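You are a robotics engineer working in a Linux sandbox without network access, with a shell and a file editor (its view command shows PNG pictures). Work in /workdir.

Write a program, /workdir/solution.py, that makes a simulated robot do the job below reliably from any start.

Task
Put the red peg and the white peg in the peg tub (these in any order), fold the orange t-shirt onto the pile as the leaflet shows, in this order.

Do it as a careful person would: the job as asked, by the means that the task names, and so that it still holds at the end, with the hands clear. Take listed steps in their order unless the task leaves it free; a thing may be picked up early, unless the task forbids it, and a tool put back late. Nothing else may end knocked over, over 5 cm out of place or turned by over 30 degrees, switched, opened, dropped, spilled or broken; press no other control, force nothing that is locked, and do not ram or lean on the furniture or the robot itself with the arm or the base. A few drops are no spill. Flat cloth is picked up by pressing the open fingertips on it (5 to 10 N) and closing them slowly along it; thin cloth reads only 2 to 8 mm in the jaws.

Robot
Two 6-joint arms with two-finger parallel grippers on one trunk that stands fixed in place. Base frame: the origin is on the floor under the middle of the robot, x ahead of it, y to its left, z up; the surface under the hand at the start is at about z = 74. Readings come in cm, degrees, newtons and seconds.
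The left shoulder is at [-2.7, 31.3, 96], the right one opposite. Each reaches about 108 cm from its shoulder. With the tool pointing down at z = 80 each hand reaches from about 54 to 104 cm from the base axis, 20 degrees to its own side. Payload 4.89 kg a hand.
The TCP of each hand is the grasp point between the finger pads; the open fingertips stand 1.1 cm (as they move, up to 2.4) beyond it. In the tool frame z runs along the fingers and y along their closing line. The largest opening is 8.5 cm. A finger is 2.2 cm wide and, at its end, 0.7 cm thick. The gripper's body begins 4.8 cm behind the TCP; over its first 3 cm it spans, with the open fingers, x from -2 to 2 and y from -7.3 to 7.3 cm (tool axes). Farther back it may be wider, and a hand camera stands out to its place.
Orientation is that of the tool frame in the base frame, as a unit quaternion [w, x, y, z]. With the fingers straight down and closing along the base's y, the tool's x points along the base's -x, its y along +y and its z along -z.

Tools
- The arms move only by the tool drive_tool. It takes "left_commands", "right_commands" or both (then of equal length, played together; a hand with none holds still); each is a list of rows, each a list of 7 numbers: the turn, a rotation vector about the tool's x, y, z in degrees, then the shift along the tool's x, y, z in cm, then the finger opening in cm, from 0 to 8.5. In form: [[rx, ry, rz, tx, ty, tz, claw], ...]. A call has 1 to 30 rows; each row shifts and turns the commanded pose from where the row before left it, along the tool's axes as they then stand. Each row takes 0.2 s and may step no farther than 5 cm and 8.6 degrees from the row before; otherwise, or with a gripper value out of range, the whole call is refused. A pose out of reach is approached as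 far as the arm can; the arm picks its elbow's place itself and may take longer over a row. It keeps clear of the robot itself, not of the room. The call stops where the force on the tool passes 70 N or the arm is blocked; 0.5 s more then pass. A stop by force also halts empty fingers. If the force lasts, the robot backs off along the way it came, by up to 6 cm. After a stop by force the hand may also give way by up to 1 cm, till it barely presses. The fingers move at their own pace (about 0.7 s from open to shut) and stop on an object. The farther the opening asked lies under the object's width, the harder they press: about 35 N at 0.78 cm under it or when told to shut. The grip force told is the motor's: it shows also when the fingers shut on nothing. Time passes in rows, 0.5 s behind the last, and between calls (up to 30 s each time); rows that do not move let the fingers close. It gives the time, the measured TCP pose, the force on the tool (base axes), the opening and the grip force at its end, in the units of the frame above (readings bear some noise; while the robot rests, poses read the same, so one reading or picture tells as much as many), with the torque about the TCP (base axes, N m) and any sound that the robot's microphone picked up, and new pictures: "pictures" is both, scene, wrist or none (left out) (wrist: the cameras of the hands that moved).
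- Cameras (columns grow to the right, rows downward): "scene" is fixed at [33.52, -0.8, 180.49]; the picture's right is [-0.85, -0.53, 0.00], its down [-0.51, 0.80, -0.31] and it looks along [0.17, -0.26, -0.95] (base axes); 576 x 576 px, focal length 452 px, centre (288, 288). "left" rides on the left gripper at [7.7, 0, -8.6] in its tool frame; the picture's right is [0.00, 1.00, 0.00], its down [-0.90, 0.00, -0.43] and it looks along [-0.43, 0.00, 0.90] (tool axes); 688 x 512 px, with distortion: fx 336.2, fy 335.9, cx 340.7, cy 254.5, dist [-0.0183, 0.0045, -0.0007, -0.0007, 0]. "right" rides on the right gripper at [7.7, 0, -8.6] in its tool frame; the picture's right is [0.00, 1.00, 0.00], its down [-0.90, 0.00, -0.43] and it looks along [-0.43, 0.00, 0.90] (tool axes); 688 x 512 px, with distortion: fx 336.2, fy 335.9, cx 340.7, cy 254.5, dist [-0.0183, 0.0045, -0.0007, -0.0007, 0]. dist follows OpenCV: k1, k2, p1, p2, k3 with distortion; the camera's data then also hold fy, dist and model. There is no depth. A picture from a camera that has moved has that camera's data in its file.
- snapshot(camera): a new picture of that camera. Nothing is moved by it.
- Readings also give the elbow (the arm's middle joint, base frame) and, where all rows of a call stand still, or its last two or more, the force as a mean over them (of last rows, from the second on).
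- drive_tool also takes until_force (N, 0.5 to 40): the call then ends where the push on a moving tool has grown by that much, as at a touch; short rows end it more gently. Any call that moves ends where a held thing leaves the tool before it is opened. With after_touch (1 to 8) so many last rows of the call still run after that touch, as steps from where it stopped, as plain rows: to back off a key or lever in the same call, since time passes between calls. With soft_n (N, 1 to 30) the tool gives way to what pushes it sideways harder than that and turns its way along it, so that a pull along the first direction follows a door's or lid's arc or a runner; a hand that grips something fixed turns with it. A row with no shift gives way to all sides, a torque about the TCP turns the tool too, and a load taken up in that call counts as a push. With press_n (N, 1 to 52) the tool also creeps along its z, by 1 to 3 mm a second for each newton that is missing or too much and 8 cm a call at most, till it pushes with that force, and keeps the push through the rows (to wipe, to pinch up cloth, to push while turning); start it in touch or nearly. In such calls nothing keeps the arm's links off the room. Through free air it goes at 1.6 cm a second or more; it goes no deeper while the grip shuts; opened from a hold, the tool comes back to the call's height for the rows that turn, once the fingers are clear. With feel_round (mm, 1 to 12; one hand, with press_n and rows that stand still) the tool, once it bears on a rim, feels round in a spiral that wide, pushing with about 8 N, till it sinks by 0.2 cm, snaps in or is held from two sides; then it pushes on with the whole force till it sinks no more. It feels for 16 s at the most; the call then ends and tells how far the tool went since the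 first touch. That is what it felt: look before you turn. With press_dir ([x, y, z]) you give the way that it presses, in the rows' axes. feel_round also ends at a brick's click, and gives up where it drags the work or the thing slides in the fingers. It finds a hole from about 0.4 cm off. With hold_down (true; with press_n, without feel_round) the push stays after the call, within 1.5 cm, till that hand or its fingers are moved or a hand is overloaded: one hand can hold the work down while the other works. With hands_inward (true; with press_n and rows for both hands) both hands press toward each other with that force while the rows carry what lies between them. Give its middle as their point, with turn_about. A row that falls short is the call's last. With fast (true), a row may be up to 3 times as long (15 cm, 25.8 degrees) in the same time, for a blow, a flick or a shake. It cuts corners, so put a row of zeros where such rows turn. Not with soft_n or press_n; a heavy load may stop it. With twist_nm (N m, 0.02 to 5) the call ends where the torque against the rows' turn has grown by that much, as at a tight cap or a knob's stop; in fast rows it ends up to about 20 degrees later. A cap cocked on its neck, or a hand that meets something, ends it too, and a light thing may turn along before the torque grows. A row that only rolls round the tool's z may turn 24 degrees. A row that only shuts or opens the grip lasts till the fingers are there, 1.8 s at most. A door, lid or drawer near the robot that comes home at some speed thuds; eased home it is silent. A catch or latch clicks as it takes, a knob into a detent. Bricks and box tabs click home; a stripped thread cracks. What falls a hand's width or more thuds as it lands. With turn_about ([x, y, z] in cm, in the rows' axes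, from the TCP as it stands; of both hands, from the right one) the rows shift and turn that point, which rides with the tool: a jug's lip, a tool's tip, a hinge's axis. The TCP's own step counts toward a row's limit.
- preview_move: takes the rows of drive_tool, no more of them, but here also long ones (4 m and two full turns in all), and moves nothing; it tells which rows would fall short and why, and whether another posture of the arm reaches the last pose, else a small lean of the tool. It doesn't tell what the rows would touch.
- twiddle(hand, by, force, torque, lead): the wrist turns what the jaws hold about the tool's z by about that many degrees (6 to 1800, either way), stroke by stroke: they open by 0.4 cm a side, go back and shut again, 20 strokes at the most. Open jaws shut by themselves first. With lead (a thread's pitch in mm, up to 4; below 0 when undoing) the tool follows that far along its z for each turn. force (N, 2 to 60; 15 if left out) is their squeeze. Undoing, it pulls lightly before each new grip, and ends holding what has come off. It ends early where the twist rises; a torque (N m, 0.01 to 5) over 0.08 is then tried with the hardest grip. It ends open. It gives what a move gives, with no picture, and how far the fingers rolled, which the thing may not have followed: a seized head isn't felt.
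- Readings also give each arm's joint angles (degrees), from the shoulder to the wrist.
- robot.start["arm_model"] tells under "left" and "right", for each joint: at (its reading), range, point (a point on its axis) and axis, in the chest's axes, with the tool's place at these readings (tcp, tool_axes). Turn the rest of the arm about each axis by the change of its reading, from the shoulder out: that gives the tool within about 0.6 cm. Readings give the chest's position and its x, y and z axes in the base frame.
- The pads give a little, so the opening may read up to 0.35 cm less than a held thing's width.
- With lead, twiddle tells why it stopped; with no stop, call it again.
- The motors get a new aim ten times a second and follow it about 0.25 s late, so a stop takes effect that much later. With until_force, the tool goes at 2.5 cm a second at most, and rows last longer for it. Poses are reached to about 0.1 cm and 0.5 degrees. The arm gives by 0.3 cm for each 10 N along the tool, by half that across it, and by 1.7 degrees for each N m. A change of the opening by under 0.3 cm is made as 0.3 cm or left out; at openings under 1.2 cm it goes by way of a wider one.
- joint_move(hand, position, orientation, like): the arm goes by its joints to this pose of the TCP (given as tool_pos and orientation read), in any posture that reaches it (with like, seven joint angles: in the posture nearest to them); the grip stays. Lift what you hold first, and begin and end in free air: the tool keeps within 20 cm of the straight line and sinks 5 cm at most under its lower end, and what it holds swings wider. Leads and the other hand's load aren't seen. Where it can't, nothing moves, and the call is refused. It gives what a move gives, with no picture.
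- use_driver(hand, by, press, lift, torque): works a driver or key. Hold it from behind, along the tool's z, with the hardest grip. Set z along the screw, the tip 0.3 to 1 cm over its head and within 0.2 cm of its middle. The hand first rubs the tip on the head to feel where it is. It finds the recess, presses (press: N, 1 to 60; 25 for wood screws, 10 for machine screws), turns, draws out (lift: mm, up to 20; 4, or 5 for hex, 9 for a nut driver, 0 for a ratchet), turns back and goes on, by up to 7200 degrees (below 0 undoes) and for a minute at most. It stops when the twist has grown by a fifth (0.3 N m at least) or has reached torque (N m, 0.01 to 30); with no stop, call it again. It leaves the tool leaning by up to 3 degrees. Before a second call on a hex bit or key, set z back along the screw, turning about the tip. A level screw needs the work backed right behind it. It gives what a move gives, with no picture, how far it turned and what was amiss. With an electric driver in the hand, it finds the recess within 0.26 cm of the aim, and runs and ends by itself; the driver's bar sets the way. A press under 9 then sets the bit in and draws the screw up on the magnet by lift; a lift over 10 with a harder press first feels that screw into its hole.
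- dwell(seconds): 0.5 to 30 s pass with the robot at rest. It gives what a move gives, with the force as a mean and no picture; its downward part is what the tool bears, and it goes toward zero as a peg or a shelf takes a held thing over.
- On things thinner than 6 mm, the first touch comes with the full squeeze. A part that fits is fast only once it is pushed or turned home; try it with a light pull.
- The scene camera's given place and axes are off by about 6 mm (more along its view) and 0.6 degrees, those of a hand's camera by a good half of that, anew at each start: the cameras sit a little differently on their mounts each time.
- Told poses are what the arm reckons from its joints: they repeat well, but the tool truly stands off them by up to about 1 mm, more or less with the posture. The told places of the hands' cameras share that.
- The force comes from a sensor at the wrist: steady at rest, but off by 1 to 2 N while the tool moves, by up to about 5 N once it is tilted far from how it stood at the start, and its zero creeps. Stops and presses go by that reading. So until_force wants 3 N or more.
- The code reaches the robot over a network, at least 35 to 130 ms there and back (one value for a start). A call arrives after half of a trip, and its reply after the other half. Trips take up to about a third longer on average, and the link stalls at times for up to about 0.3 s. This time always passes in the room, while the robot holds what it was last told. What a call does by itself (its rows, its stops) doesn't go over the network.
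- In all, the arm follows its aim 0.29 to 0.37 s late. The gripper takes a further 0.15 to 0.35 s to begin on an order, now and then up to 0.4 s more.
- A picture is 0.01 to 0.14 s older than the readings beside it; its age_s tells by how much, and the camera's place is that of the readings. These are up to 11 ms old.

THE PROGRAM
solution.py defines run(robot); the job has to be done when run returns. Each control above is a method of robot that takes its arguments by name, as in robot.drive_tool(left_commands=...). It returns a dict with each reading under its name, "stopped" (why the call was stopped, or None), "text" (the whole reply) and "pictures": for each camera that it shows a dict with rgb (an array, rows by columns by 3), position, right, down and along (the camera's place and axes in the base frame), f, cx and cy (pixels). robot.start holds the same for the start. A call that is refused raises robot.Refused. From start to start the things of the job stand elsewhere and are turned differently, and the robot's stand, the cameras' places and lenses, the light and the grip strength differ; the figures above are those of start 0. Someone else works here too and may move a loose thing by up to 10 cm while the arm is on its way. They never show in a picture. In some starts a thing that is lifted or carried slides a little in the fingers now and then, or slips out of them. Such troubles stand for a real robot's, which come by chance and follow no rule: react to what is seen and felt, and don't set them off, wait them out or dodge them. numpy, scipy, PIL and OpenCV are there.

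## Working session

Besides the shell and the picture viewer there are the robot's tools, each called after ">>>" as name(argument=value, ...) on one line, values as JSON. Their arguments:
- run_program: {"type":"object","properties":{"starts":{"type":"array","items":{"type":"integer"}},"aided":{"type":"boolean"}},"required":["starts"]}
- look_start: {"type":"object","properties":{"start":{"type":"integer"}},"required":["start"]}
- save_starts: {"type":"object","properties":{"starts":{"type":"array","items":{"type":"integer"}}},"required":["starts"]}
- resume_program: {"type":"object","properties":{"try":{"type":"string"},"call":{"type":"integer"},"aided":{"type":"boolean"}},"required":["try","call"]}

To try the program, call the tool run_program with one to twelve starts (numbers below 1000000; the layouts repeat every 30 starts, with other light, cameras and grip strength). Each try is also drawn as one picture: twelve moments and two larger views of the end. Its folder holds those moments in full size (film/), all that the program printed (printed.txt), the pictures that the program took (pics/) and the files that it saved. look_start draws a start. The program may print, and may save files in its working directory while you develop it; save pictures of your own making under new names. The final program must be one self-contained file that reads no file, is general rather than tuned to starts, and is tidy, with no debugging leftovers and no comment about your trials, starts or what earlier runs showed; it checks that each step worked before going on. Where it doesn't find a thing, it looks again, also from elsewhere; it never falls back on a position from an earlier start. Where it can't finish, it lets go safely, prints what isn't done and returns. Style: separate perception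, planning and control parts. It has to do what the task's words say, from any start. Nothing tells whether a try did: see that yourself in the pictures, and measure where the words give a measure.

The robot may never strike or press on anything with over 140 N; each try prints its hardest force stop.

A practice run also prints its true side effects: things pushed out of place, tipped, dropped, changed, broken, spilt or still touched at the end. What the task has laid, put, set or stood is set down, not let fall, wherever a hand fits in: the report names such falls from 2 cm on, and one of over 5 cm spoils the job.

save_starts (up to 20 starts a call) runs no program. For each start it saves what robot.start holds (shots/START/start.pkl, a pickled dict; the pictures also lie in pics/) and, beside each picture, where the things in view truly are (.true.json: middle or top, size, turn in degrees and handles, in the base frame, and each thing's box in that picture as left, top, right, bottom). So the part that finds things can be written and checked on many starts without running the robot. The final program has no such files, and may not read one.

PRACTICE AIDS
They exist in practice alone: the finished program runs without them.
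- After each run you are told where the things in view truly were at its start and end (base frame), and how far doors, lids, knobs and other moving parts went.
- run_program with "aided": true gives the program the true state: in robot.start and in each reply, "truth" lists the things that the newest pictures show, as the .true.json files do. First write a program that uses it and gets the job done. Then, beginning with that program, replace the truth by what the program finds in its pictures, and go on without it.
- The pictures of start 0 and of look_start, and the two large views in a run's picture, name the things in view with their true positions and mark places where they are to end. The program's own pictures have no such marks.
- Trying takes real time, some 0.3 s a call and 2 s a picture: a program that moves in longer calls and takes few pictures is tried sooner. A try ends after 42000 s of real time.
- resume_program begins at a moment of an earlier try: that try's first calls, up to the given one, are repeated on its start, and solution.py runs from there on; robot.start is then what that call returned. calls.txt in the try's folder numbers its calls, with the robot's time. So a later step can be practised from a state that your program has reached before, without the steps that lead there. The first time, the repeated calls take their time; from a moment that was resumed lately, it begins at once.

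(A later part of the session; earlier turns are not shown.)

```bash
cd /workdir; cat src/50_job.py
```

```text
# ---------------------------------------------------------------- control: the job

# The gap between the arms and how far outward an idle one rests, tried in this order.
CAUTION = ((2.5, 40), (4.0, 15), (5.5, 65))
HEAP_SIZE = np.array([3.5, 3.5]), 10
LEAFLET = Box(Frame(np.array([70., 25.]), 0), np.array([15., 32.]), 27)
PACE = {'rise': {}, 'lift': {}, 'spread': {'until_force': 3}, 'back': {'step': 3, 'rest': 4}, 'swing': {'fast': True},
        'hoist': {'step': 3.5}, 'carry': {'step': 3.5, 'rest': 2}, 'lay': {'step': 3.5}}


class Job:
    def __init__(self, robot):
        self.hands = Hands(robot)
        self.arms = {hand: Arm(hand, self.hands.frame) for hand in HANDS}
        self.boxes, self.tried = {}, []
        self.pile_place = self.place = self.middle = None

    # ---- moving and looking

    def checked(self, search, legs_of):
        """What search finds with the least caution that the robot's preview accepts, else the first it finds."""
        first = None
        for gap, outward in CAUTION:
            found = search(Router(self.arms, list(self.boxes.values()), gap, outward), self.hands.spots())
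            if found and self.hands.can_follow(legs_of(found)):
                return found
            first = first or found
            if not first and outward == CAUTION[1][1]:
                break
        return first

    def travel(self, goals):
        """Takes the empty hands to goals, or to rest. Tells whether there was a way."""
        legs = self.checked(lambda router, start: router.travel(start, goals), lambda legs: legs)
        if legs:
            self.hands.follow(legs['travel'], opening=dict.fromkeys(goals, 8.5))
        return bool(legs)

    def go(self, goals):
        """The same; hands that are held up go to rest and set out again from there."""
        try:
            return self.travel(goals)
        except Trouble:
            return self.travel({}) and self.travel(goals)

    def approach(self, moves):
        """Plans the best of the moves and takes the hands over its holds."""
        moves = list(moves)
        plan = self.checked(lambda router, start: router.best_plan(start, moves), lambda plan: plan.legs)
        if plan is None:
            raise Trouble('it is out of reach')
        self.hands.follow(plan.legs['travel'], opening={hand: hold.opening for hand, hold in plan.move.holds.items()})
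        return plan

    def view(self, centre, radius, height, hands=HANDS):
        """A picture of a disc by a hand's camera, or None."""
        hands = sorted(hands, key=lambda hand: self.arms[hand].distance(centre))
        for hand, spot in Router(self.arms, [], *CAUTION[0]).viewpoints(hands, np.asarray(centre), radius, height):
            if self.go({hand: spot}):
                return self.hands.picture(hand)
        return None

    def look(self, name, find, centre, radius, height=0.0, hands=HANDS):
        """What find makes of a picture of a disc; failing that, of pictures from farther off and from either side."""
        for wider, eyes in ((0, hands), (6, hands[:1]), (6, hands[-1:]), (14, hands)):
            picture = self.view(centre, radius + wider, height, eyes)
            found = None if picture is None else find(picture)
            if found is not None:
                return found
        raise Trouble(f'the {name} was not found')

    @staticmethod
    def repeat(name, look, done, act, tries, seen=None):
        """Looks and acts in turn till the step is seen to be done, or so many times; gives what was seen last."""
        seen = look() if seen is None else seen
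        for _ in range(tries):
            if done(seen):
                break
            try:
                act(seen)
            except Trouble as trouble:
                print(f'{name}: {trouble}')
            seen = look()
        return seen

    def until(self, name, look, done, act, tries, seen=None):
        """The same for a step without which the job can't go on."""
        seen = self.repeat(name, look, done, act, tries, seen)
        if not done(seen):
            raise Trouble(f'{name} did not work')
        return seen

    # ---- the table

    def set_frame(self, inner):
        """Works from now on in a frame that is given in the present one."""
        frame = Frame(self.hands.frame.outer(inner.origin), self.hands.frame.angle + inner.angle)
        self.pile_place = inner.local(self.pile_place)
        self.place = self.place._replace(frame=Frame(inner.local(self.place.frame.origin), 0))
        self.hands.set_frame(frame)
        self.arms = {hand: Arm(hand, frame) for hand in HANDS}

    def survey(self):
        for outward in (40, 65, 15):
            self.go({hand: arm.rest(outward) for hand, arm in self.arms.items()})
            layout = find_layout(self.hands.picture('scene'))
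            if layout:
                break
        else:
            raise Trouble('the pile and the shirt were not found')
        self.pile_place, heap, frame = layout
        self.place = Place(Frame(heap, 0), 20, 0.8)
        self.set_frame(frame)
        self.boxes = {'leaflet': LEAFLET, 'heap': Box(self.place.frame, *HEAP_SIZE)}
        about = self.pile_place[0] + np.array([-4.5, 4.5])
        self.set_frame(self.look('edge of the table',
                                 lambda picture: table_frame(picture, self.pile_place, 0, 4, about), (8, 5), 26))
        self.see_pile()

    def see_pile(self):
        pile = self.look('pile', lambda picture: find_pile(picture, self.pile_place), self.pile_place, 16, PILE_HEIGHT)
        self.boxes['pile'], self.pile_place = pile, pile.frame.origin
        return pile

    def see_tub(self):
        """The tub, and the colours of the pegs that are in it."""
        def find(picture):
            tub = find_tub(picture, near)
            return tub and (tub, [colour for colour in PEGS if peg_in_tub(picture, colour, tub)])

        if 'tub' in self.boxes:
            near = self.boxes['tub'].frame.origin
        else:
            near = self.pile_place + [22, 0]
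            near = self.look('tub', find, near, 22, TUB_HEIGHT)[0].frame.origin
        self.boxes['tub'], pegs = self.look('tub', find, near, 11, TUB_HEIGHT)
        return self.boxes['tub'], pegs

    # ---- the pegs

    def see_pegs(self, colours):
        """The frames of those pegs that are found, each with the height of what it lies on: the pile or the table."""
        pile, tub = self.boxes['pile'], self.boxes['tub']
        round_pile = [pile.frame.outer(place) for place in ((16, 0), (0, 14), (0, -14), (16, 16), (16, -16))]
        for centre, radius in [(pile.frame.origin, 13), *((place, 15) for place in round_pile), (pile.frame.origin, 18)]:
            picture, pegs = self.view(centre, radius, PILE_HEIGHT), {}
            for colour, floor in product(colours, (0.0, PILE_HEIGHT)) if picture else ():
                peg = find_peg(picture, colour, centre, radius, floor)
                if peg and (pile.distance(peg.origin) == 0) == (floor > 0) and tub.distance(peg.origin) > 0:
                    pegs[colour] = peg, floor
            if pegs:
                return pegs
        raise Trouble(f'the {colours[0]} peg was not found')

    def move_peg(self, colours, tub):
        """Moves the peg that has been tried least."""
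        pegs = self.see_pegs(colours)
        colour = min(pegs, key=self.tried.count)
        self.tried.append(colour)
        peg, floor = pegs.pop(colour)
        plan = self.approach(peg_moves(peg, floor, [other for other, _ in pegs.values()], tub, PEGS[colour]))
        ((hand, hold),), legs = plan.move.holds.items(), plan.legs
        opening = hold.opening
        try:
            self.hands.follow(legs['down'], until_force=5)
            there = find_peg(self.hands.picture(hand), colour, peg.origin, 1.5, floor, peg.angle + np.array([-8, 0, 8]))
            if there is None or self.hands.spots()[hand][2] > floor + 1.0:
                raise Trouble('the peg is not between the fingers')
            self.hands.grip({hand: [0.8] * 3})
            if not 1.1 < self.hands.width(hand) < 2.3:
                raise Trouble('the fingers did not get the peg')
            self.carry_peg(hand, legs, tub)
            opening = self.hands.width(hand) + 0.9
        finally:
            self.hands.let_go([hand], opening, 9)

    def carry_peg(self, hand, legs, tub):
        """Lowers the peg into the tub; if the tub isn't there any more, back to where it was taken."""
        self.hands.follow(legs['carry'])
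        shift = tub_shift(self.hands.picture(hand), tub)
        if shift is None or np.linalg.norm(shift) < 2:
            self.hands.follow(legs['lower'], until_force=5)
            if self.hands.spots()[hand][2] < 2.8:
                return
        self.hands.follow({hand: legs['carry'][hand][::-1]})
        self.hands.follow(legs['down'], until_force=5)
        raise Trouble('the way into the tub is not free')

    def stow_pegs(self):
        def move_next(seen):
            tub, stowed = seen
            self.move_peg([colour for colour in PEGS if colour not in stowed], tub)

        self.until('stowing the pegs', self.see_tub, lambda seen: len(seen[1]) == len(PEGS), move_next, 9)

    # ---- the shirt

    def see_shirt(self, hands=HANDS):
        """The points that the shirt covers."""
        frame, radius, height = self.place
        return self.look('shirt', lambda picture: find_shirt(picture, frame.origin, height), frame.origin, radius,
                         height, hands)

    def measure(self, straight, guide=None):
        return Outline(self.see_shirt(), self.place.frame.angle, straight, guide)

    def has_cloth(self, hand, hold):
        if self.hands.width(hand) < hold.least:
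            return False
        if not hold.sweeps:
            return True
        spot = self.hands.spots()[hand]
        return left_behind(self.hands.picture(hand), Frame(spot[:2], hold.closing), PILE_HEIGHT * (spot[2] > 3)) < 1.2

    def take_hold(self, plan):
        """Pinches the cloth. A hand that did not get it well lets go and tries again, harder."""
        holds = plan.move.holds
        for harder in (0, 3, 6):
            if harder:
                self.hands.let_go(holds, 2.5, 3)
                self.hands.follow({hand: plan.legs['travel'][hand][-1:] for hand in holds},
                                  opening={hand: hold.opening for hand, hold in holds.items()})
            self.hands.follow({hand: plan.legs['down'][hand] for hand in holds}, step=3.1)
            self.hands.pinch(holds, harder)
            if any(self.hands.width(hand) > MOST_CLOTH for hand in holds):
                raise Trouble('the fingers got more than the shirt')
            holds = {hand: hold for hand, hold in holds.items() if not self.has_cloth(hand, hold)}
            if not holds:
                return
        if any(hold.sweeps or self.hands.width(hand) < NO_CLOTH for hand, hold in holds.items()):
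            raise Trouble('the fingers did not get the cloth')

    def work_cloth(self, plan, checks):
        """Takes the held cloth through the legs; after trouble, back to where it was taken.
        A check is made after the leg of its name, and may change the legs that are still to come."""
        legs = {name: leg for name, leg in plan.legs.items() if name != 'travel'}
        try:
            for name in plan.move.legs:
                if name == 'wipe':
                    self.hands.wipe(legs[name], plan.move.release)
                    break
                self.hands.follow(legs[name], **PACE[name])
                if name != 'lay' and any(self.hands.width(hand) < NO_CLOTH for hand in plan.move.holds):
                    raise Trouble('the cloth slipped out')
                if name in checks:
                    checks[name](plan.move, legs)
        except Trouble:
            self.hands.retrace(list(legs.values()))
            raise

    def handle(self, moves, **checks):
        """Pinches the cloth, does the best of the moves and lets go."""
        plan, opening = self.approach(moves), 2.5
        try:
            self.take_hold(plan)
            opening = 3.6
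            self.work_cloth(plan, checks)
            self.place = plan.move.result
        finally:
            self.hands.let_go(plan.move.holds, opening, 7)

    def keep_span(self, _, legs):
        """Makes the hands keep a little less than the span at which they stopped."""
        spots = self.hands.spots()
        more = spots['left'][1] - spots['right'][1] - 0.5 - SLEEVE_SPAN
        legs['lay'] = shifted(legs['lay'], {hand: [0, SIDE[hand] * more / 2] for hand in HANDS})

    def narrow_strip(self, move, legs):
        """Draws the flap on where the folded shirt is still wider than the pile."""
        way, more = towards(move.mark.angle), {}
        for hand, spot in self.hands.spots(move.holds).items():
            width = strip_width(self.hands.picture(hand), Frame(spot[:2], move.mark.angle + 90))
            more[hand] = np.clip(1.4 * np.nan_to_num(width - 2 * self.boxes['pile'].half[1] - 1), 0, 4.5) * way
        if np.abs(list(more.values())).max() > 0.6:
            self.hands.follow({hand: spots[-1:] for hand, spots in shifted(legs['lay'], more).items()}, step=1.5)
            legs['wipe'] = shifted(legs['wipe'], more)

    def aim_hem(self, move, legs):
        """Shifts the rest of the hem's way by as much as the collar lies off its mark."""
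        shift = collar_shift([self.hands.picture(hand) for hand in HANDS], move.mark)
        for name in ('lay', 'wipe') if shift is not None else ():
            legs[name] = shifted(legs[name], dict.fromkeys(HANDS, shift))

    def open_heap(self, points):
        self.boxes['heap'] = Box(Frame(points.mean(0), 0), *HEAP_SIZE)
        self.handle([*sleeve_moves(points, self.middle),
                     *(replace(move, penalty=60) for move in fetch_moves(points, self.middle))], spread=self.keep_span)
        del self.boxes['heap']

    def lay_flat(self):
        """Opens the heap and swings the shirt out till it lies smooth, or at last with no more than a pleat."""
        def see():
            return common(*(self.see_shirt((hand,)) for hand in HANDS)) if 'heap' in self.boxes else self.see_shirt()

        def is_flat(points, slack=0.0):
            try:
                return not is_heap(points) and Outline(points, 0, 22.5).lies_open(slack)
            except Trouble:
                return False

        def shake_out(points):
            if is_heap(points):
                return self.open_heap(points)
            self.boxes.pop('heap', None)
            reach = min(arm.distance((36, self.middle + 10)) for arm in self.arms.values())
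            return self.handle(hem_moves(points, self.middle, np.interp(reach, [97, 102, 108], [4.6, 3.5, 2.2])))

        name, nearly_flat = 'laying the shirt flat', partial(is_flat, slack=1.0)
        points = self.until(name, see, nearly_flat, shake_out, 7)
        points = self.repeat(name, see, is_flat, shake_out, 1, points)
        points = self.until(name, see, nearly_flat, shake_out, 3, points)
        near = self.place.frame.origin
        if self.look('shirt', lambda picture: find_print(picture, near), near, *self.place[1:]):
            raise Trouble('the shirt has come to lie print up')
        return Outline(points, 0, 22.5)

    def fold_sides(self, shirt):
        """The right side first; if the left one is out of reach of both hands, the shirt is drawn over in that fold.
        Each fold is measured by the other side."""
        def fold(side, half_width, pull, see, seen, **checks):
            def act(now):
                self.handle(side_moves(now, side, half_width, body, self.things(), pull), **checks)

            return self.until('folding a side in', see, lambda now: not flap_places(now, side, half_width), act, 4, seen)

        half, body = self.boxes['pile'].half[1] - 0.5, shirt.width / 2
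        router = Router(self.arms, list(self.boxes.values()), *CAUTION[0])
        plan = router.best_plan(self.hands.spots(), side_moves(shirt, 1, half, body, [], 0, alone=False))
        room = shirt.frame.origin[1] - half - self.left_of_things() - 2
        shirt = fold(-1, half, room if room > 3 and (plan is None or plan.cost > 30) else 0,
                     lambda: self.measure(22.5, (0, body)).head_for_neck(), shirt.head_for_neck())
        crease = shirt.side_line(-1)
        fold(1, half + np.clip(half + np.polyval(crease, 20), -1.2, 1.2) / 2, 0, lambda: self.measure(22.5, crease), shirt,
             lay=self.narrow_strip)

    def things(self):
        return [self.boxes['pile'], self.boxes['tub']]

    def left_of_things(self):
        return max(self.boxes['pile'].corners[:, 1].max(), self.boxes['tub'].corners[:, 1].max() - 1.8)

    def fold_hem(self):
        """The farther off the shirt lies, the nearer its fold is drawn, if need be over the table's edge."""
        def fold(shirt):
            far = max(self.arms[hand].distance((27, shirt.middle.origin[1] + SIDE[hand] * CARRY_SIDE)) for hand in HANDS)
            self.handle(hem_up_moves(shirt, np.interp(far, [83, 93], [3.5, -5.5])), hoist=self.aim_hem)

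        length = 2 * self.boxes['pile'].half[0]
        self.until('folding the hem up', lambda: self.measure(35), lambda shirt: shirt.length < length + 5, fold, 3)

    def see_packet(self):
        """The folded shirt and its outline. One that hangs over the edge is taken to be about as long as the pile."""
        frame, radius, height = self.place
        points, face_up = self.look('shirt', lambda picture: find_packet(picture, frame.origin, height), frame.origin,
                                    radius, height)
        shirt, pile = Outline(points, frame.angle, 19), self.boxes['pile']
        if np.abs([shirt.length, shirt.width] - 2 * pile.half).max() > 6:
            raise Trouble('the shirt has come unfolded')
        floor = pile.height if pile.distance(shirt.middle.origin) == 0 else 0.0
        length = 2 * pile.half[0] + 0.4 if shirt.frame.origin[0] < 0 else shirt.length
        return Packet(Frame(shirt.frame.outer([shirt.length - length / 2, 0]), shirt.frame.angle), length,
                      shirt.collar_tips(CARRY_SIDE) + [length - shirt.length, 0], floor, face_up), shirt

    def next_stop(self, packet, goal):
        """Where to lay the packet next: at the goal or, if the hands can't turn it so far at once, half the way there.
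        None if the goal is out of reach."""
        def best(begin, end):
            return router.best_plan(self.hands.spots(), carry_moves(begin, end))

        router = Router(self.arms, list(self.boxes.values()), *CAUTION[0])
        direct = best(packet, goal)
        ways = [(direct.cost, goal)] if direct else []
        for face_up, frame in product((True,) if packet.face_up else (True, False),
                                      halfway_places(packet, self.arms, self.things())[:5]):
            penalty = 10 if face_up else 35
            cost = min([cost for cost, _ in ways], default=np.inf)
            place = packet._replace(frame=frame, floor=0.0, face_up=face_up)
            onward = cost > penalty + 35 and not packet.floor and best(place, goal)
            first = onward and penalty + onward.cost < cost and best(packet, place)
            if first:
                ways.append((penalty + onward.cost + first.cost, place))
        return min(ways, key=lambda way: way[0])[1] if ways else None

    def carry_on(self, packet):
        """Carries the folded shirt on toward the pile's middle or, at the end of the arms' reach, a little short of it."""
        pile = self.boxes['pile']
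        shoulders = np.array([arm.base[:2] for arm in self.arms.values()]) - pile.frame.origin
        nearer = unit(max(shoulders, key=np.linalg.norm))
        for short in (0, 1.0, 1.6):
            stop = self.next_stop(packet, packet._replace(frame=pile.frame.moved(short * nearer), floor=pile.height,
                                                          face_up=True))
            if stop:
                return self.handle(carry_moves(packet, stop), lay=level_wipe)
        raise Trouble('it is out of reach')

    def stack(self):
        pile = self.see_pile()
        seen = self.until('turning the shirt over', self.see_packet, lambda seen: seen[0].face_up and seen[0].floor,
                          lambda seen: self.carry_on(seen[0]), 5)
        _, shirt = self.repeat('squaring the shirt', self.see_packet, lambda seen: edge_misfit(seen[1], pile) < 2.3,
                               lambda seen: self.carry_on(seen[0]), 2, seen)
        if faults(shirt, pile):
            raise Trouble('the shirt is folded, but ' + ' and '.join(faults(shirt, pile)))

    def fold_shirt(self):
        self.see_pile()
        self.middle = max(self.left_of_things() + 24.8, self.arms['left'].base[1] - 64)
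        self.fold_sides(self.lay_flat())
        self.fold_hem()
        self.stack()


PEGS = {'white': -1, 'red': 1}


def run(robot):
    job = Job(robot)
    to_do = {'put the pegs in the tub': job.stow_pegs, 'fold the shirt onto the pile': job.fold_shirt}
    try:
        job.survey()
        for name, step in list(to_do.items()):
            step()
            del to_do[name]
    except Exception as trouble:
        print(f'Not done: {"; ".join(to_do)} ({trouble}).')
    try:
        job.go({})
    except Trouble as trouble:
        print(f'The hands could not be drawn back ({trouble}).')
```

```bash
cd /workdir; cat src/30_routes.py
```

```text
# ---------------------------------------------------------------- planning: routes for the arms

TRAVEL_HEIGHT = 20.0
# Shut fingers that read less than the first hold nothing; more than the second, and they hold more than the shirt.
NO_CLOTH, MOST_CLOTH = 0.07, 1.9
PITCHES = np.arange(-52, 53, 4.0)
# Leans, outward from the shoulder and across: a moderate one any way, a strong one only outward.
LEANS = np.array([(i + j / 2, j * 0.866) for i, j in product(range(-7, 8), repeat=2)]) * 11.0
LEANS = LEANS[np.linalg.norm(LEANS, axis=1) < np.where(LEANS[:, 0] > 1.7 * np.abs(LEANS[:, 1]), 73, 51)]

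Stage = namedtuple('Stage', 'spots cost centres radii steady')
Choice = namedtuple('Choice', 'cost yaw skew keys')
# Where a thing is to be looked for: a disc round a frame's origin, at some height.
Place = namedtuple('Place', 'frame radius height')


@dataclass
class Key:
    """A place that the fingertips pass, turned by so much since the hold; as the cloth is flipped over
    (from 0 to 1), so is the hold's skew. The planner picks the lean: any ('free'), one about the
    closing line ('level') or the wished one ('fixed'). It keeps the nearer to the wish the keener the key is,
    changes it the less the steadier the key is, and keeps the closing line the nearer to level the more even it is."""
    point: np.ndarray
    height: float
    turn: float = 0.0
    flip: float = 0.0
    wish: np.ndarray = (0.0, 0.0)
    mode: str = 'free'
    steady: float = 1.0
    fast: bool = False
    keen: float = 1.0
    even: float = 0.0


@dataclass
class Hold:
    """A place where a hand takes hold, the heading along which it closes, and by how much that may be skewed:
    to either side, or mainly to the one that it favours. With a tilt, the finger on the side of that heading stands
    lower than the other; with a scoop, that finger makes all the way as they close. A pinch presses with the force
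    and should read the least width; one that sweeps should leave no cloth behind that finger."""
    point: np.ndarray
    height: float
    closing: float
    opening: float
    slack: float = 45.0
    tilt: float = 0.0
    scoop: bool = False
    hover: float = 6.0
    force: float = 7.0
    least: float = NO_CLOTH
    sweeps: bool = False
    favours: int = 0

    def skews(self):
        skews = np.unique(np.linspace(-self.slack, self.slack, 7))
        return skews[skews * self.favours > -20]

    def key(self, above, steady):
        return Key(self.point, self.height + above, wish=-self.tilt * towards(self.closing), mode='level', steady=steady,
                   keen=5 if self.sweeps and not above else 1)


@dataclass
class Move:
    """One way to do a step: a hold for each hand, the named legs that follow (name: hand: keys),
    where it leaves the thing, how much less it is liked than the best way, the mark that it aims at,
    and how wide the fingers stand as they wipe."""
    holds: dict
    legs: dict
    result: Place
    penalty: float = 0.0
    mark: Frame = None
    release: float = 2.5


@dataclass
class Plan:
    """A move with the spots of each hand for each leg, beginning with 'travel' and 'down'."""
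    move: Move
    legs: dict
    cost: float


class Router:
    """Finds yaws and leans that keep both arms in reach, a gap apart and clear of the boxes.
    A hand with nothing to do rests so far outward."""

    def __init__(self, arms, boxes, gap, outward):
        self.arms, self.boxes, self.gap, self.outward = arms, boxes, gap, outward

    def options(self, hand, key, yaw):
        """The spots that serve a key, with their costs and spheres."""
        arm, wish, across = self.arms[hand], np.asarray(key.wish, float), towards(yaw + 90)
        leans = {'fixed': wish[None], 'level': PITCHES[:, None] * towards(yaw) + wish @ across * across,
                 'free': LEANS @ Frame(0, arm.bearing(key.point)).axes}[key.mode]
        spots = np.column_stack([np.tile([*key.point, key.height, yaw], (len(leans), 1)), leans])
        cost, centres, radii = arm.posture(spots, FAST_SPAN if key.fast else EASY_SPAN)
        cost += key.keen * (np.linalg.norm(leans - wish, axis=1) / 30) ** 2 + key.even * (leans @ across / 30) ** 2
        bulk, reach = centres[:, :-FINGER_SPHERES], radii[:-FINGER_SPHERES]
        hits = bulk[:, :, 2] < reach + 1.0
        for box in self.boxes:
            hits |= np.hypot(box.distance(bulk[:, :, :2]), np.maximum(0, bulk[:, :, 2] - box.height)) < reach + 0.7
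        fine = np.isfinite(cost) & ~hits.any(1)
        return Stage(spots[fine], cost[fine], centres[fine], radii, key.steady)

    @staticmethod
    def change(before, after):
        leans = (Frame(0, stage.spots[0, 3]).local(stage.spots[:, 4:]) for stage in (before, after))
        return after.steady * (cdist(*leans) / 20) ** 2

    def alone(self, stages):
        """The least cost of one arm's way if the other arm weren't there."""
        if any(len(stage.spots) == 0 for stage in stages):
            return np.inf
        cost = stages[0].cost
        for before, after in zip(stages, stages[1:]):
            cost = (cost[:, None] + self.change(before, after)).min(0) + after.cost
        return cost.min()

    def crowding(self, left, right):
        """What each pair of the two arms' spots costs by their nearness."""
        (p, p_squared), (q, q_squared) = ((np.float32(c), np.float32((c * c).sum(-1))) for c in
                                          (left.centres.transpose(1, 0, 2), right.centres.transpose(1, 0, 2)))
        gap = np.full((len(left.spots), len(right.spots)), np.inf, np.float32)
        for centres, squared, radius in zip(p, p_squared, np.float32(left.radii)):
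            apart = np.sqrt(np.abs(squared[:, None] + q_squared[:, None] - 2 * centres @ q.transpose(0, 2, 1)))
            gap = np.minimum(gap, (apart - np.float32(right.radii)[:, None, None]).min(0) - radius)
        return np.where(gap < self.gap, np.inf, (np.maximum(0, self.gap + 3 - gap) / 2) ** 2)

    def together(self, left, right, bound):
        """The cheapest ways of both arms through their stages, if under the bound: the cost and each arm's spots."""
        cost, trail = np.zeros((1, 1)), []
        for k in range(1, len(left)):
            by_left = cost.T[None] + self.change(left[k - 1], left[k]).T[:, None]
            by_right = by_left.min(2)[:, None] + self.change(right[k - 1], right[k]).T[None]
            trail.append((by_left.argmin(2), by_right.argmin(2)))
            cost = by_right.min(2) + left[k].cost[:, None] + right[k].cost + self.crowding(left[k], right[k])
            if not cost.min() < bound:
                return np.inf, None
        i, j = np.unravel_index(cost.argmin(), cost.shape)
        spots = []
        for k in range(len(left) - 1, 0, -1):
            spots.append((left[k].spots[i], right[k].spots[j]))
            from_left, from_right = trail[k - 1]
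            j = from_right[i, j]
            i = from_left[i, j]
        return cost.min(), dict(zip(HANDS, np.array(spots[::-1]).transpose(1, 0, 2)))

    def untwist(self, tips, sense):
        """Places that take two hands round each other, from tips till each is on its own side."""
        line = tips[0, :2] - tips[1, :2]
        twist = wrap(heading(line) - self.arms['left'].ahead - 90)
        if abs(twist) > 150 and twist * sense < 0:
            twist += 360 * sense
        count = int(max(0, abs(twist) - 45) / 18 + 0.99)
        middle, height = tips[:, :2].mean(0), np.maximum(tips[:, 2], TRAVEL_HEIGHT)
        places = [np.column_stack([tips[:, :2], height])] if count or (tips[:, 2] < 13).any() else []
        for k in range(1, count + 1):
            half = towards(heading(line) - np.sign(twist) * 18 * k) * max(np.linalg.norm(line) / 2, min(13, 7 + 1.5 * k))
            places.append(np.column_stack([[middle + half, middle - half], height]))
        return places

    def way(self, start, goal, sense):
        """Places of both hands' fingertips between start and goal."""
        first, last = self.untwist(start, sense), self.untwist(goal, sense)[::-1]
        p, q = ([start] + first)[-1], (last + [goal])[0]
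        count = max(2, int(np.linalg.norm(q - p, axis=1).max() / 14) + 1)
        between = [p + (q - p) * k / count for k in range(1, count)]
        for place in between:
            place[:, 2] = np.maximum(place[:, 2], TRAVEL_HEIGHT)
        return np.array(first + between + last)

    def ranked(self, hand, start, way, choices):
        """The five best of one arm's choices, each with its least cost, its own cost and its stages."""
        first = choices[0].keys[0]
        gone = np.cumsum(np.linalg.norm(np.diff([start[:3], *way, [*first.point, first.height]], axis=0), axis=1) + 3)
        found = []
        for cost, yaw, skew, keys in choices:
            work = [self.options(hand, key, yaw + key.turn - 2 * skew * key.flip) for key in keys]
            if np.isfinite(self.alone(work)):
                yaws = start[3] + (yaw - start[3]) * gone / gone[-1]
                stages = [Stage(start[None], np.zeros(1), None, None, 1.0)]
                stages += [self.options(hand, Key(tip[:2], tip[2], steady=0.5), y) for tip, y in zip(way, yaws)]
                found.append((cost + self.alone(stages + work), cost, stages + work))
        return sorted((entry for entry in found if np.isfinite(entry[0])), key=lambda entry: entry[0])[:5]

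    def solve(self, start, choices, names, bound=np.inf):
        """The cost and the spots for each leg; names tells to which leg each of the choices' keys belongs."""
        best = (bound, None)
        here = np.array([start[hand][:3] for hand in HANDS])
        goal = np.array([[*choices[hand][0].keys[0].point, choices[hand][0].keys[0].height] for hand in HANDS])
        for way in {way.tobytes(): way for way in (self.way(here, goal, sense) for sense in (1, -1))}.values():
            ranked = [self.ranked(hand, start[hand], way[:, k], choices[hand]) for k, hand in enumerate(HANDS)]
            for left, right in sorted(product(*ranked), key=lambda pair: pair[0][0] + pair[1][0])[:10]:
                if left[0] + right[0] > best[0] - 1:
                    break
                cost, spots = self.together(left[2], right[2], best[0] - left[1] - right[1])
                if cost + left[1] + right[1] < best[0]:
                    labels = np.array(['travel'] * len(way) + names)
                    best = (cost + left[1] + right[1],
                            {name: {hand: spots[hand][labels == name] for hand in HANDS} for name in dict.fromkeys(labels)})
        return best

    @staticmethod
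    def staying(spot, count=1):
        return [Choice(0.0, spot[3], 0.0, [Key(spot[:2], spot[2], wish=spot[4:], mode='fixed', steady=0.5)] * count)]

    def travel(self, start, goals):
        """The legs that take the empty hands to goals, and a hand without one to rest; None if there are none."""
        choices = {hand: self.staying(goals.get(hand, self.arms[hand].rest(self.outward))) for hand in HANDS}
        return self.solve(start, choices, ['travel'])[1]

    @staticmethod
    def refined(move):
        """The legs with keys put into their long stretches, but for those that go at a set pace."""
        last = {hand: hold.key(0, 1) for hand, hold in move.holds.items()}
        legs = {}
        for name, leg in move.legs.items():
            legs[name] = {hand: [] for hand in leg}
            for keys in zip(*leg.values()):
                length = max(np.hypot(np.linalg.norm(key.point - last[hand].point), key.height - last[hand].height)
                             + abs(key.turn - last[hand].turn) / 8 for hand, key in zip(leg, keys))
                count = 1 if keys[0].fast or keys[0].steady >= 30 else int(length / 12) + 1
                for hand, key in zip(leg, keys):
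                    lines = {field: np.linspace(getattr(last[hand], field), getattr(key, field), count + 1)
                             for field in ('point', 'height', 'turn', 'flip', 'wish')}
                    legs[name][hand] += [replace(key, **{field: line[k] for field, line in lines.items()})
                                         for k in range(1, count + 1)]
                    last[hand] = key
        return legs

    def plan(self, start, move, bound=np.inf):
        """A plan for the move that costs less than the bound, or None."""
        legs = self.refined(move)
        names = ['travel', 'down'] + [name for name, leg in legs.items() for _ in next(iter(leg.values()))]
        choices = {hand: self.staying(arm.rest(self.outward), len(names)) for hand, arm in self.arms.items()}
        for hand, hold in move.holds.items():
            keys = [hold.key(hold.hover, 0.5), hold.key(0, 30)] + [key for leg in legs.values() for key in leg[hand]]
            bearing, choices[hand] = self.arms[hand].bearing(hold.point), []
            for skew, quarter in product(hold.skews(), (90, -90)):
                roll = wrap(hold.closing + quarter + skew - bearing)
                cost = (5 * skew / max(hold.slack, 30)) ** 2 + (roll / 130) ** 2
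                choices[hand].append(Choice(cost, bearing + roll, skew, keys))
        cost, spots = self.solve(start, choices, names, bound - move.penalty)
        if spots is None:
            return None
        for name in spots.keys() - {'travel'}:
            spots[name] = {hand: spots[name][hand] for hand in move.holds}
        return Plan(move, spots, cost + move.penalty)

    def best_plan(self, start, moves):
        """The best plan for any of the moves, or None. A move is skipped once an easy plan for a better one is found."""
        best = None
        for move in sorted(moves, key=lambda move: move.penalty):
            if best is None or best.cost > move.penalty + 8:
                best = self.plan(start, move, best.cost if best else np.inf) or best
        return best

    def viewpoints(self, hands, centre, radius, height):
        """Hands and spots from which the hand's camera sees a disc over its fingers, the steepest first."""
        for lean, hand in product((-10, 0, 8, 16, 24, 32, 40), hands):
            yaw = self.arms[hand].bearing(centre)
            spot = np.array([0, 0, 0, yaw, *(lean * towards(yaw))])
            tcp, turn = tool_poses(spot)
            slant = np.radians(lean + 10.5)
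            away = max(24, radius * (2.5 * np.cos(slant) + np.sin(slant)))
            camera = np.append(centre - away * np.sin(slant) * towards(yaw), height + away * np.cos(slant))
            spot[:3] = camera - turn[0] @ HAND_CAMERA - tcp[0]
            spot[2] = max(spot[2], 14)
            if self.arms[hand].posture(spot)[0][0] < 1:
                yield hand, spot
```

```bash
cd /workdir; cat src/40_control.py; cat dev/mk.sh; cat dev/ed.py
```

```text
# ---------------------------------------------------------------- control: the hands


class Hands:
    """Drives the arms through spots and takes pictures, in the work frame."""

    def __init__(self, robot):
        self.robot = robot
        self.reading = robot.start
        self.frame = Frame(np.zeros(2), 0.0)
        self.yaw = dict.fromkeys(HANDS, 0.0)
        self.opening = {hand: min(8.5, robot.start[hand + '_width']) for hand in HANDS}

    def set_frame(self, frame):
        self.yaw = {hand: yaw + self.frame.angle - frame.angle for hand, yaw in self.yaw.items()}
        self.frame = frame

    def pose(self, hand):
        w, x, y, z = self.reading[hand + '_orientation']
        turn = Rotation.from_euler('z', -self.frame.angle, degrees=True) * Rotation.from_quat([x, y, z, w])
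        return self.frame.place(self.reading[hand + '_tool_pos']), turn.as_matrix()

    def spots(self, hands=HANDS):
        return {hand: spot_of(*self.pose(hand), self.yaw[hand]) for hand in hands}

    def width(self, hand):
        return self.reading[hand + '_width']

    def steps(self, tracks, step, turn):
        """The tracks cut into steps that fit a row, the same number for each hand."""
        last, cut = self.spots(tracks), {hand: [] for hand in tracks}
        for goals in zip(*tracks.values()):
            for count in range(1, 200):
                lines = [np.linspace(last[hand], goal, count + 1) for hand, goal in zip(tracks, goals)]
                if all(np.linalg.norm(np.diff(p, axis=0), axis=1).max() <= step
                       and Rotation.from_matrix(t[:-1].transpose(0, 2, 1) @ t[1:]).magnitude().max() <= np.radians(turn)
                       for p, t in map(tool_poses, lines)):
                    break
            for hand, line in zip(tracks, lines):
                cut[hand] += list(line[1:])
                last[hand] = line[-1]
        return cut

    def rows(self, hand, spots, opening):
        position, turn = self.pose(hand)
        rows = []
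        for p, t in zip(*tool_poses(np.array(spots))):
            spin = Rotation.from_matrix(turn.T @ t).as_rotvec(degrees=True)
            rows.append([*map(float, spin), *map(float, turn.T @ (p - position)), float(opening)])
            position, turn = p, t
        return rows

    def can_follow(self, legs):
        """Whether the robot's own preview finds the legs in reach."""
        tracks = {hand: [spot] for hand, spot in self.spots().items()}
        for leg in legs.values():
            count = len(next(iter(leg.values())))
            for hand, track in tracks.items():
                track += list(leg[hand]) if hand in leg else track[-1:] * count
        chosen = np.unique(np.linspace(len(tracks['left']) - 1, 1, 30).round().astype(int))
        rows = {hand + '_commands': self.rows(hand, np.array(track)[chosen], self.opening[hand])
                for hand, track in tracks.items()}
        try:
            text = self.robot.preview_move(**rows)['text']
        except self.robot.Refused:
            return True
        shortfalls = re.findall(r'short by ([\d.]+) cm and ([\d.]+) degrees', text)
        return all(float(cm) < 0.8 and float(degrees) < 4 for cm, degrees in shortfalls)

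    def drive(self, rows, **how):
        try:
            self.reading = self.robot.drive_tool(**{hand + '_commands': rows[hand] for hand in rows}, **how)
        except self.robot.Refused as refusal:
            raise Trouble(f'a move was refused: {refusal}') from None
        for hand in rows:
            self.opening[hand] = rows[hand][-1][6]
        return self.reading['stopped']

    def follow(self, tracks, opening=None, step=4.9, rest=0, **how):
        """Goes through the spots. Tells whether it ended on a touch that was asked for."""
        cut = self.steps(tracks, *((14.9, 25.5) if how.get('fast') else (step, 8.5)))
        rows = {}
        for hand, spots in cut.items():
            spots += spots[-1:] * rest
            rows[hand] = self.rows(hand, spots, (opening or {}).get(hand, self.opening[hand]))
        count = len(next(iter(rows.values())))
        for first in range(0, count, 30):
            stopped = self.drive({hand: rows[hand][first:first + 30] for hand in rows}, **how)
            for hand, spots in cut.items():
                near = spots[(first + min(count, first + 30)) // 2 if stopped else min(count, first + 30) - 1]
                self.yaw[hand] = spot_of(*self.pose(hand), near[3])[3]
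            if stopped and 'until_force' in how and 'as much as was asked' in stopped:
                return True
            if stopped:
                raise Trouble(f'a move was stopped: {stopped}')
        for hand, spot in self.spots(cut).items():
            if np.linalg.norm((spot - cut[hand][-1])[:3]) > 2.0:
                raise Trouble(f'the {hand} hand fell short')
        return False

    def grip(self, openings):
        """Rows that only move the fingers; openings: hand: one opening for each row."""
        if self.drive({hand: [[0.0] * 6 + [float(w)] for w in openings[hand]] for hand in openings}):
            raise Trouble(f'the grip was stopped: {self.reading["stopped"]}')

    def pinch(self, holds, harder):
        """Presses the open fingertips on the cloth and closes them slowly along it; the tool follows a little later.
        Fingers that the push has stalled are relieved of it."""
        widest = max(hold.opening for hold in holds.values())
        still, count = int(3 + 0.9 * widest), max(4, int(widest / 0.75))
        shut = np.clip((np.arange(still + count + 2) + 1 - still) / count, 0, 1)
        shares = np.diff(np.interp(np.arange(len(shut) + 1) - 1.75, np.arange(len(shut)), shut))
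        rows = {}
        for hand, hold in holds.items():
            turn = self.pose(hand)[1]
            closing = towards(hold.closing + wrap(heading(turn[:, 1]) - hold.closing, 180))
            sink = np.sin(np.radians(hold.tilt)) + 0.06 * hold.sweeps
            way = -turn.T @ np.append(hold.scoop * closing, sink) * hold.opening / 2
            rows[hand] = [[0.0] * 3 + list(map(float, way * share)) + [float(hold.opening * (1 - part))]
                          for share, part in zip(shares, shut)]
        if self.drive(rows, press_n=max(hold.force for hold in holds.values()) + harder):
            raise Trouble(f'the pinch was stopped: {self.reading["stopped"]}')
        if any(self.width(hand) > MOST_CLOTH - 0.5 for hand in holds):
            self.rise(holds, 0.6, rest=3)

    def rise(self, hands, height, rest=0):
        self.follow({hand: [spot + [0, 0, height, 0, 0, 0]] for hand, spot in self.spots(hands).items()}, rest=rest)

    def wipe(self, tracks, opening):
        """Frees the cloth, and opens the fingers on while they stroke it."""
        self.grip({hand: [2.5] * 2 for hand in tracks})
        self.follow(tracks, opening=dict.fromkeys(tracks, opening), step=1.5)

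    def let_go(self, hands, opening, rise):
        self.grip({hand: [max(opening, self.opening[hand])] * 2 for hand in hands})
        self.rise(hands, rise)

    def retrace(self, legs):
        """Goes back to where the legs begin, from the spot of theirs that is nearest."""
        tracks = {hand: np.concatenate([leg[hand] for leg in legs]) for hand in legs[0]}
        off = sum(np.linalg.norm(tracks[hand][:, :3] - spot[:3], axis=1) for hand, spot in self.spots(tracks).items())
        self.follow({hand: track[max(0, off.argmin() - 1)::-1] for hand, track in tracks.items()}, step=3.5)

    def picture(self, camera):
        """A new picture, with its camera's place and axes in the work frame."""
        picture = dict(self.robot.snapshot(camera=camera)['pictures'][camera])
        picture.update({axis: self.frame.direction(picture[axis]) for axis in ('right', 'down', 'along')},
                       position=self.frame.place(picture['position']), on_hand=camera in HANDS)
        return picture
cd /workdir
python3 -c "
import pickle
L=pickle.load(open('dev/layouts.pkl','rb'))
print('LAY=',{k:(float(v['th']),round(float(v['a0']),1),round(float(v['b0']),1),v['T']['orange t-shirt']['centre'][:2],v['T']['pile']['centre'][:2],v['T']['pile']['yaw']) for k,v in L.items()})" > /tmp/lay.py
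cat src/[1-5]*.py dev/instr.py /tmp/lay.py dev/var.py "$@" > ${OUT:-solution.py}
def sub(f,a,b,n=1):
    s=open(f).read(); assert s.count(a)>=1,(f,a); open(f,'w').write(s.replace(a,b) if n==0 else s.replace(a,b,n))
def between(f,a,b,new):
    s=open(f).read(); i=s.index(a); j=s.index(b,i) if b else len(s); open(f,'w').write(s[:i]+new+s[j:])
G,P,R,M,C,J=['/workdir/src/'+x for x in ('10_geometry.py','20_perception.py','30_routes.py','35_moves.py','40_control.py','50_job.py')]
I='/workdir/dev/instr.py'
```

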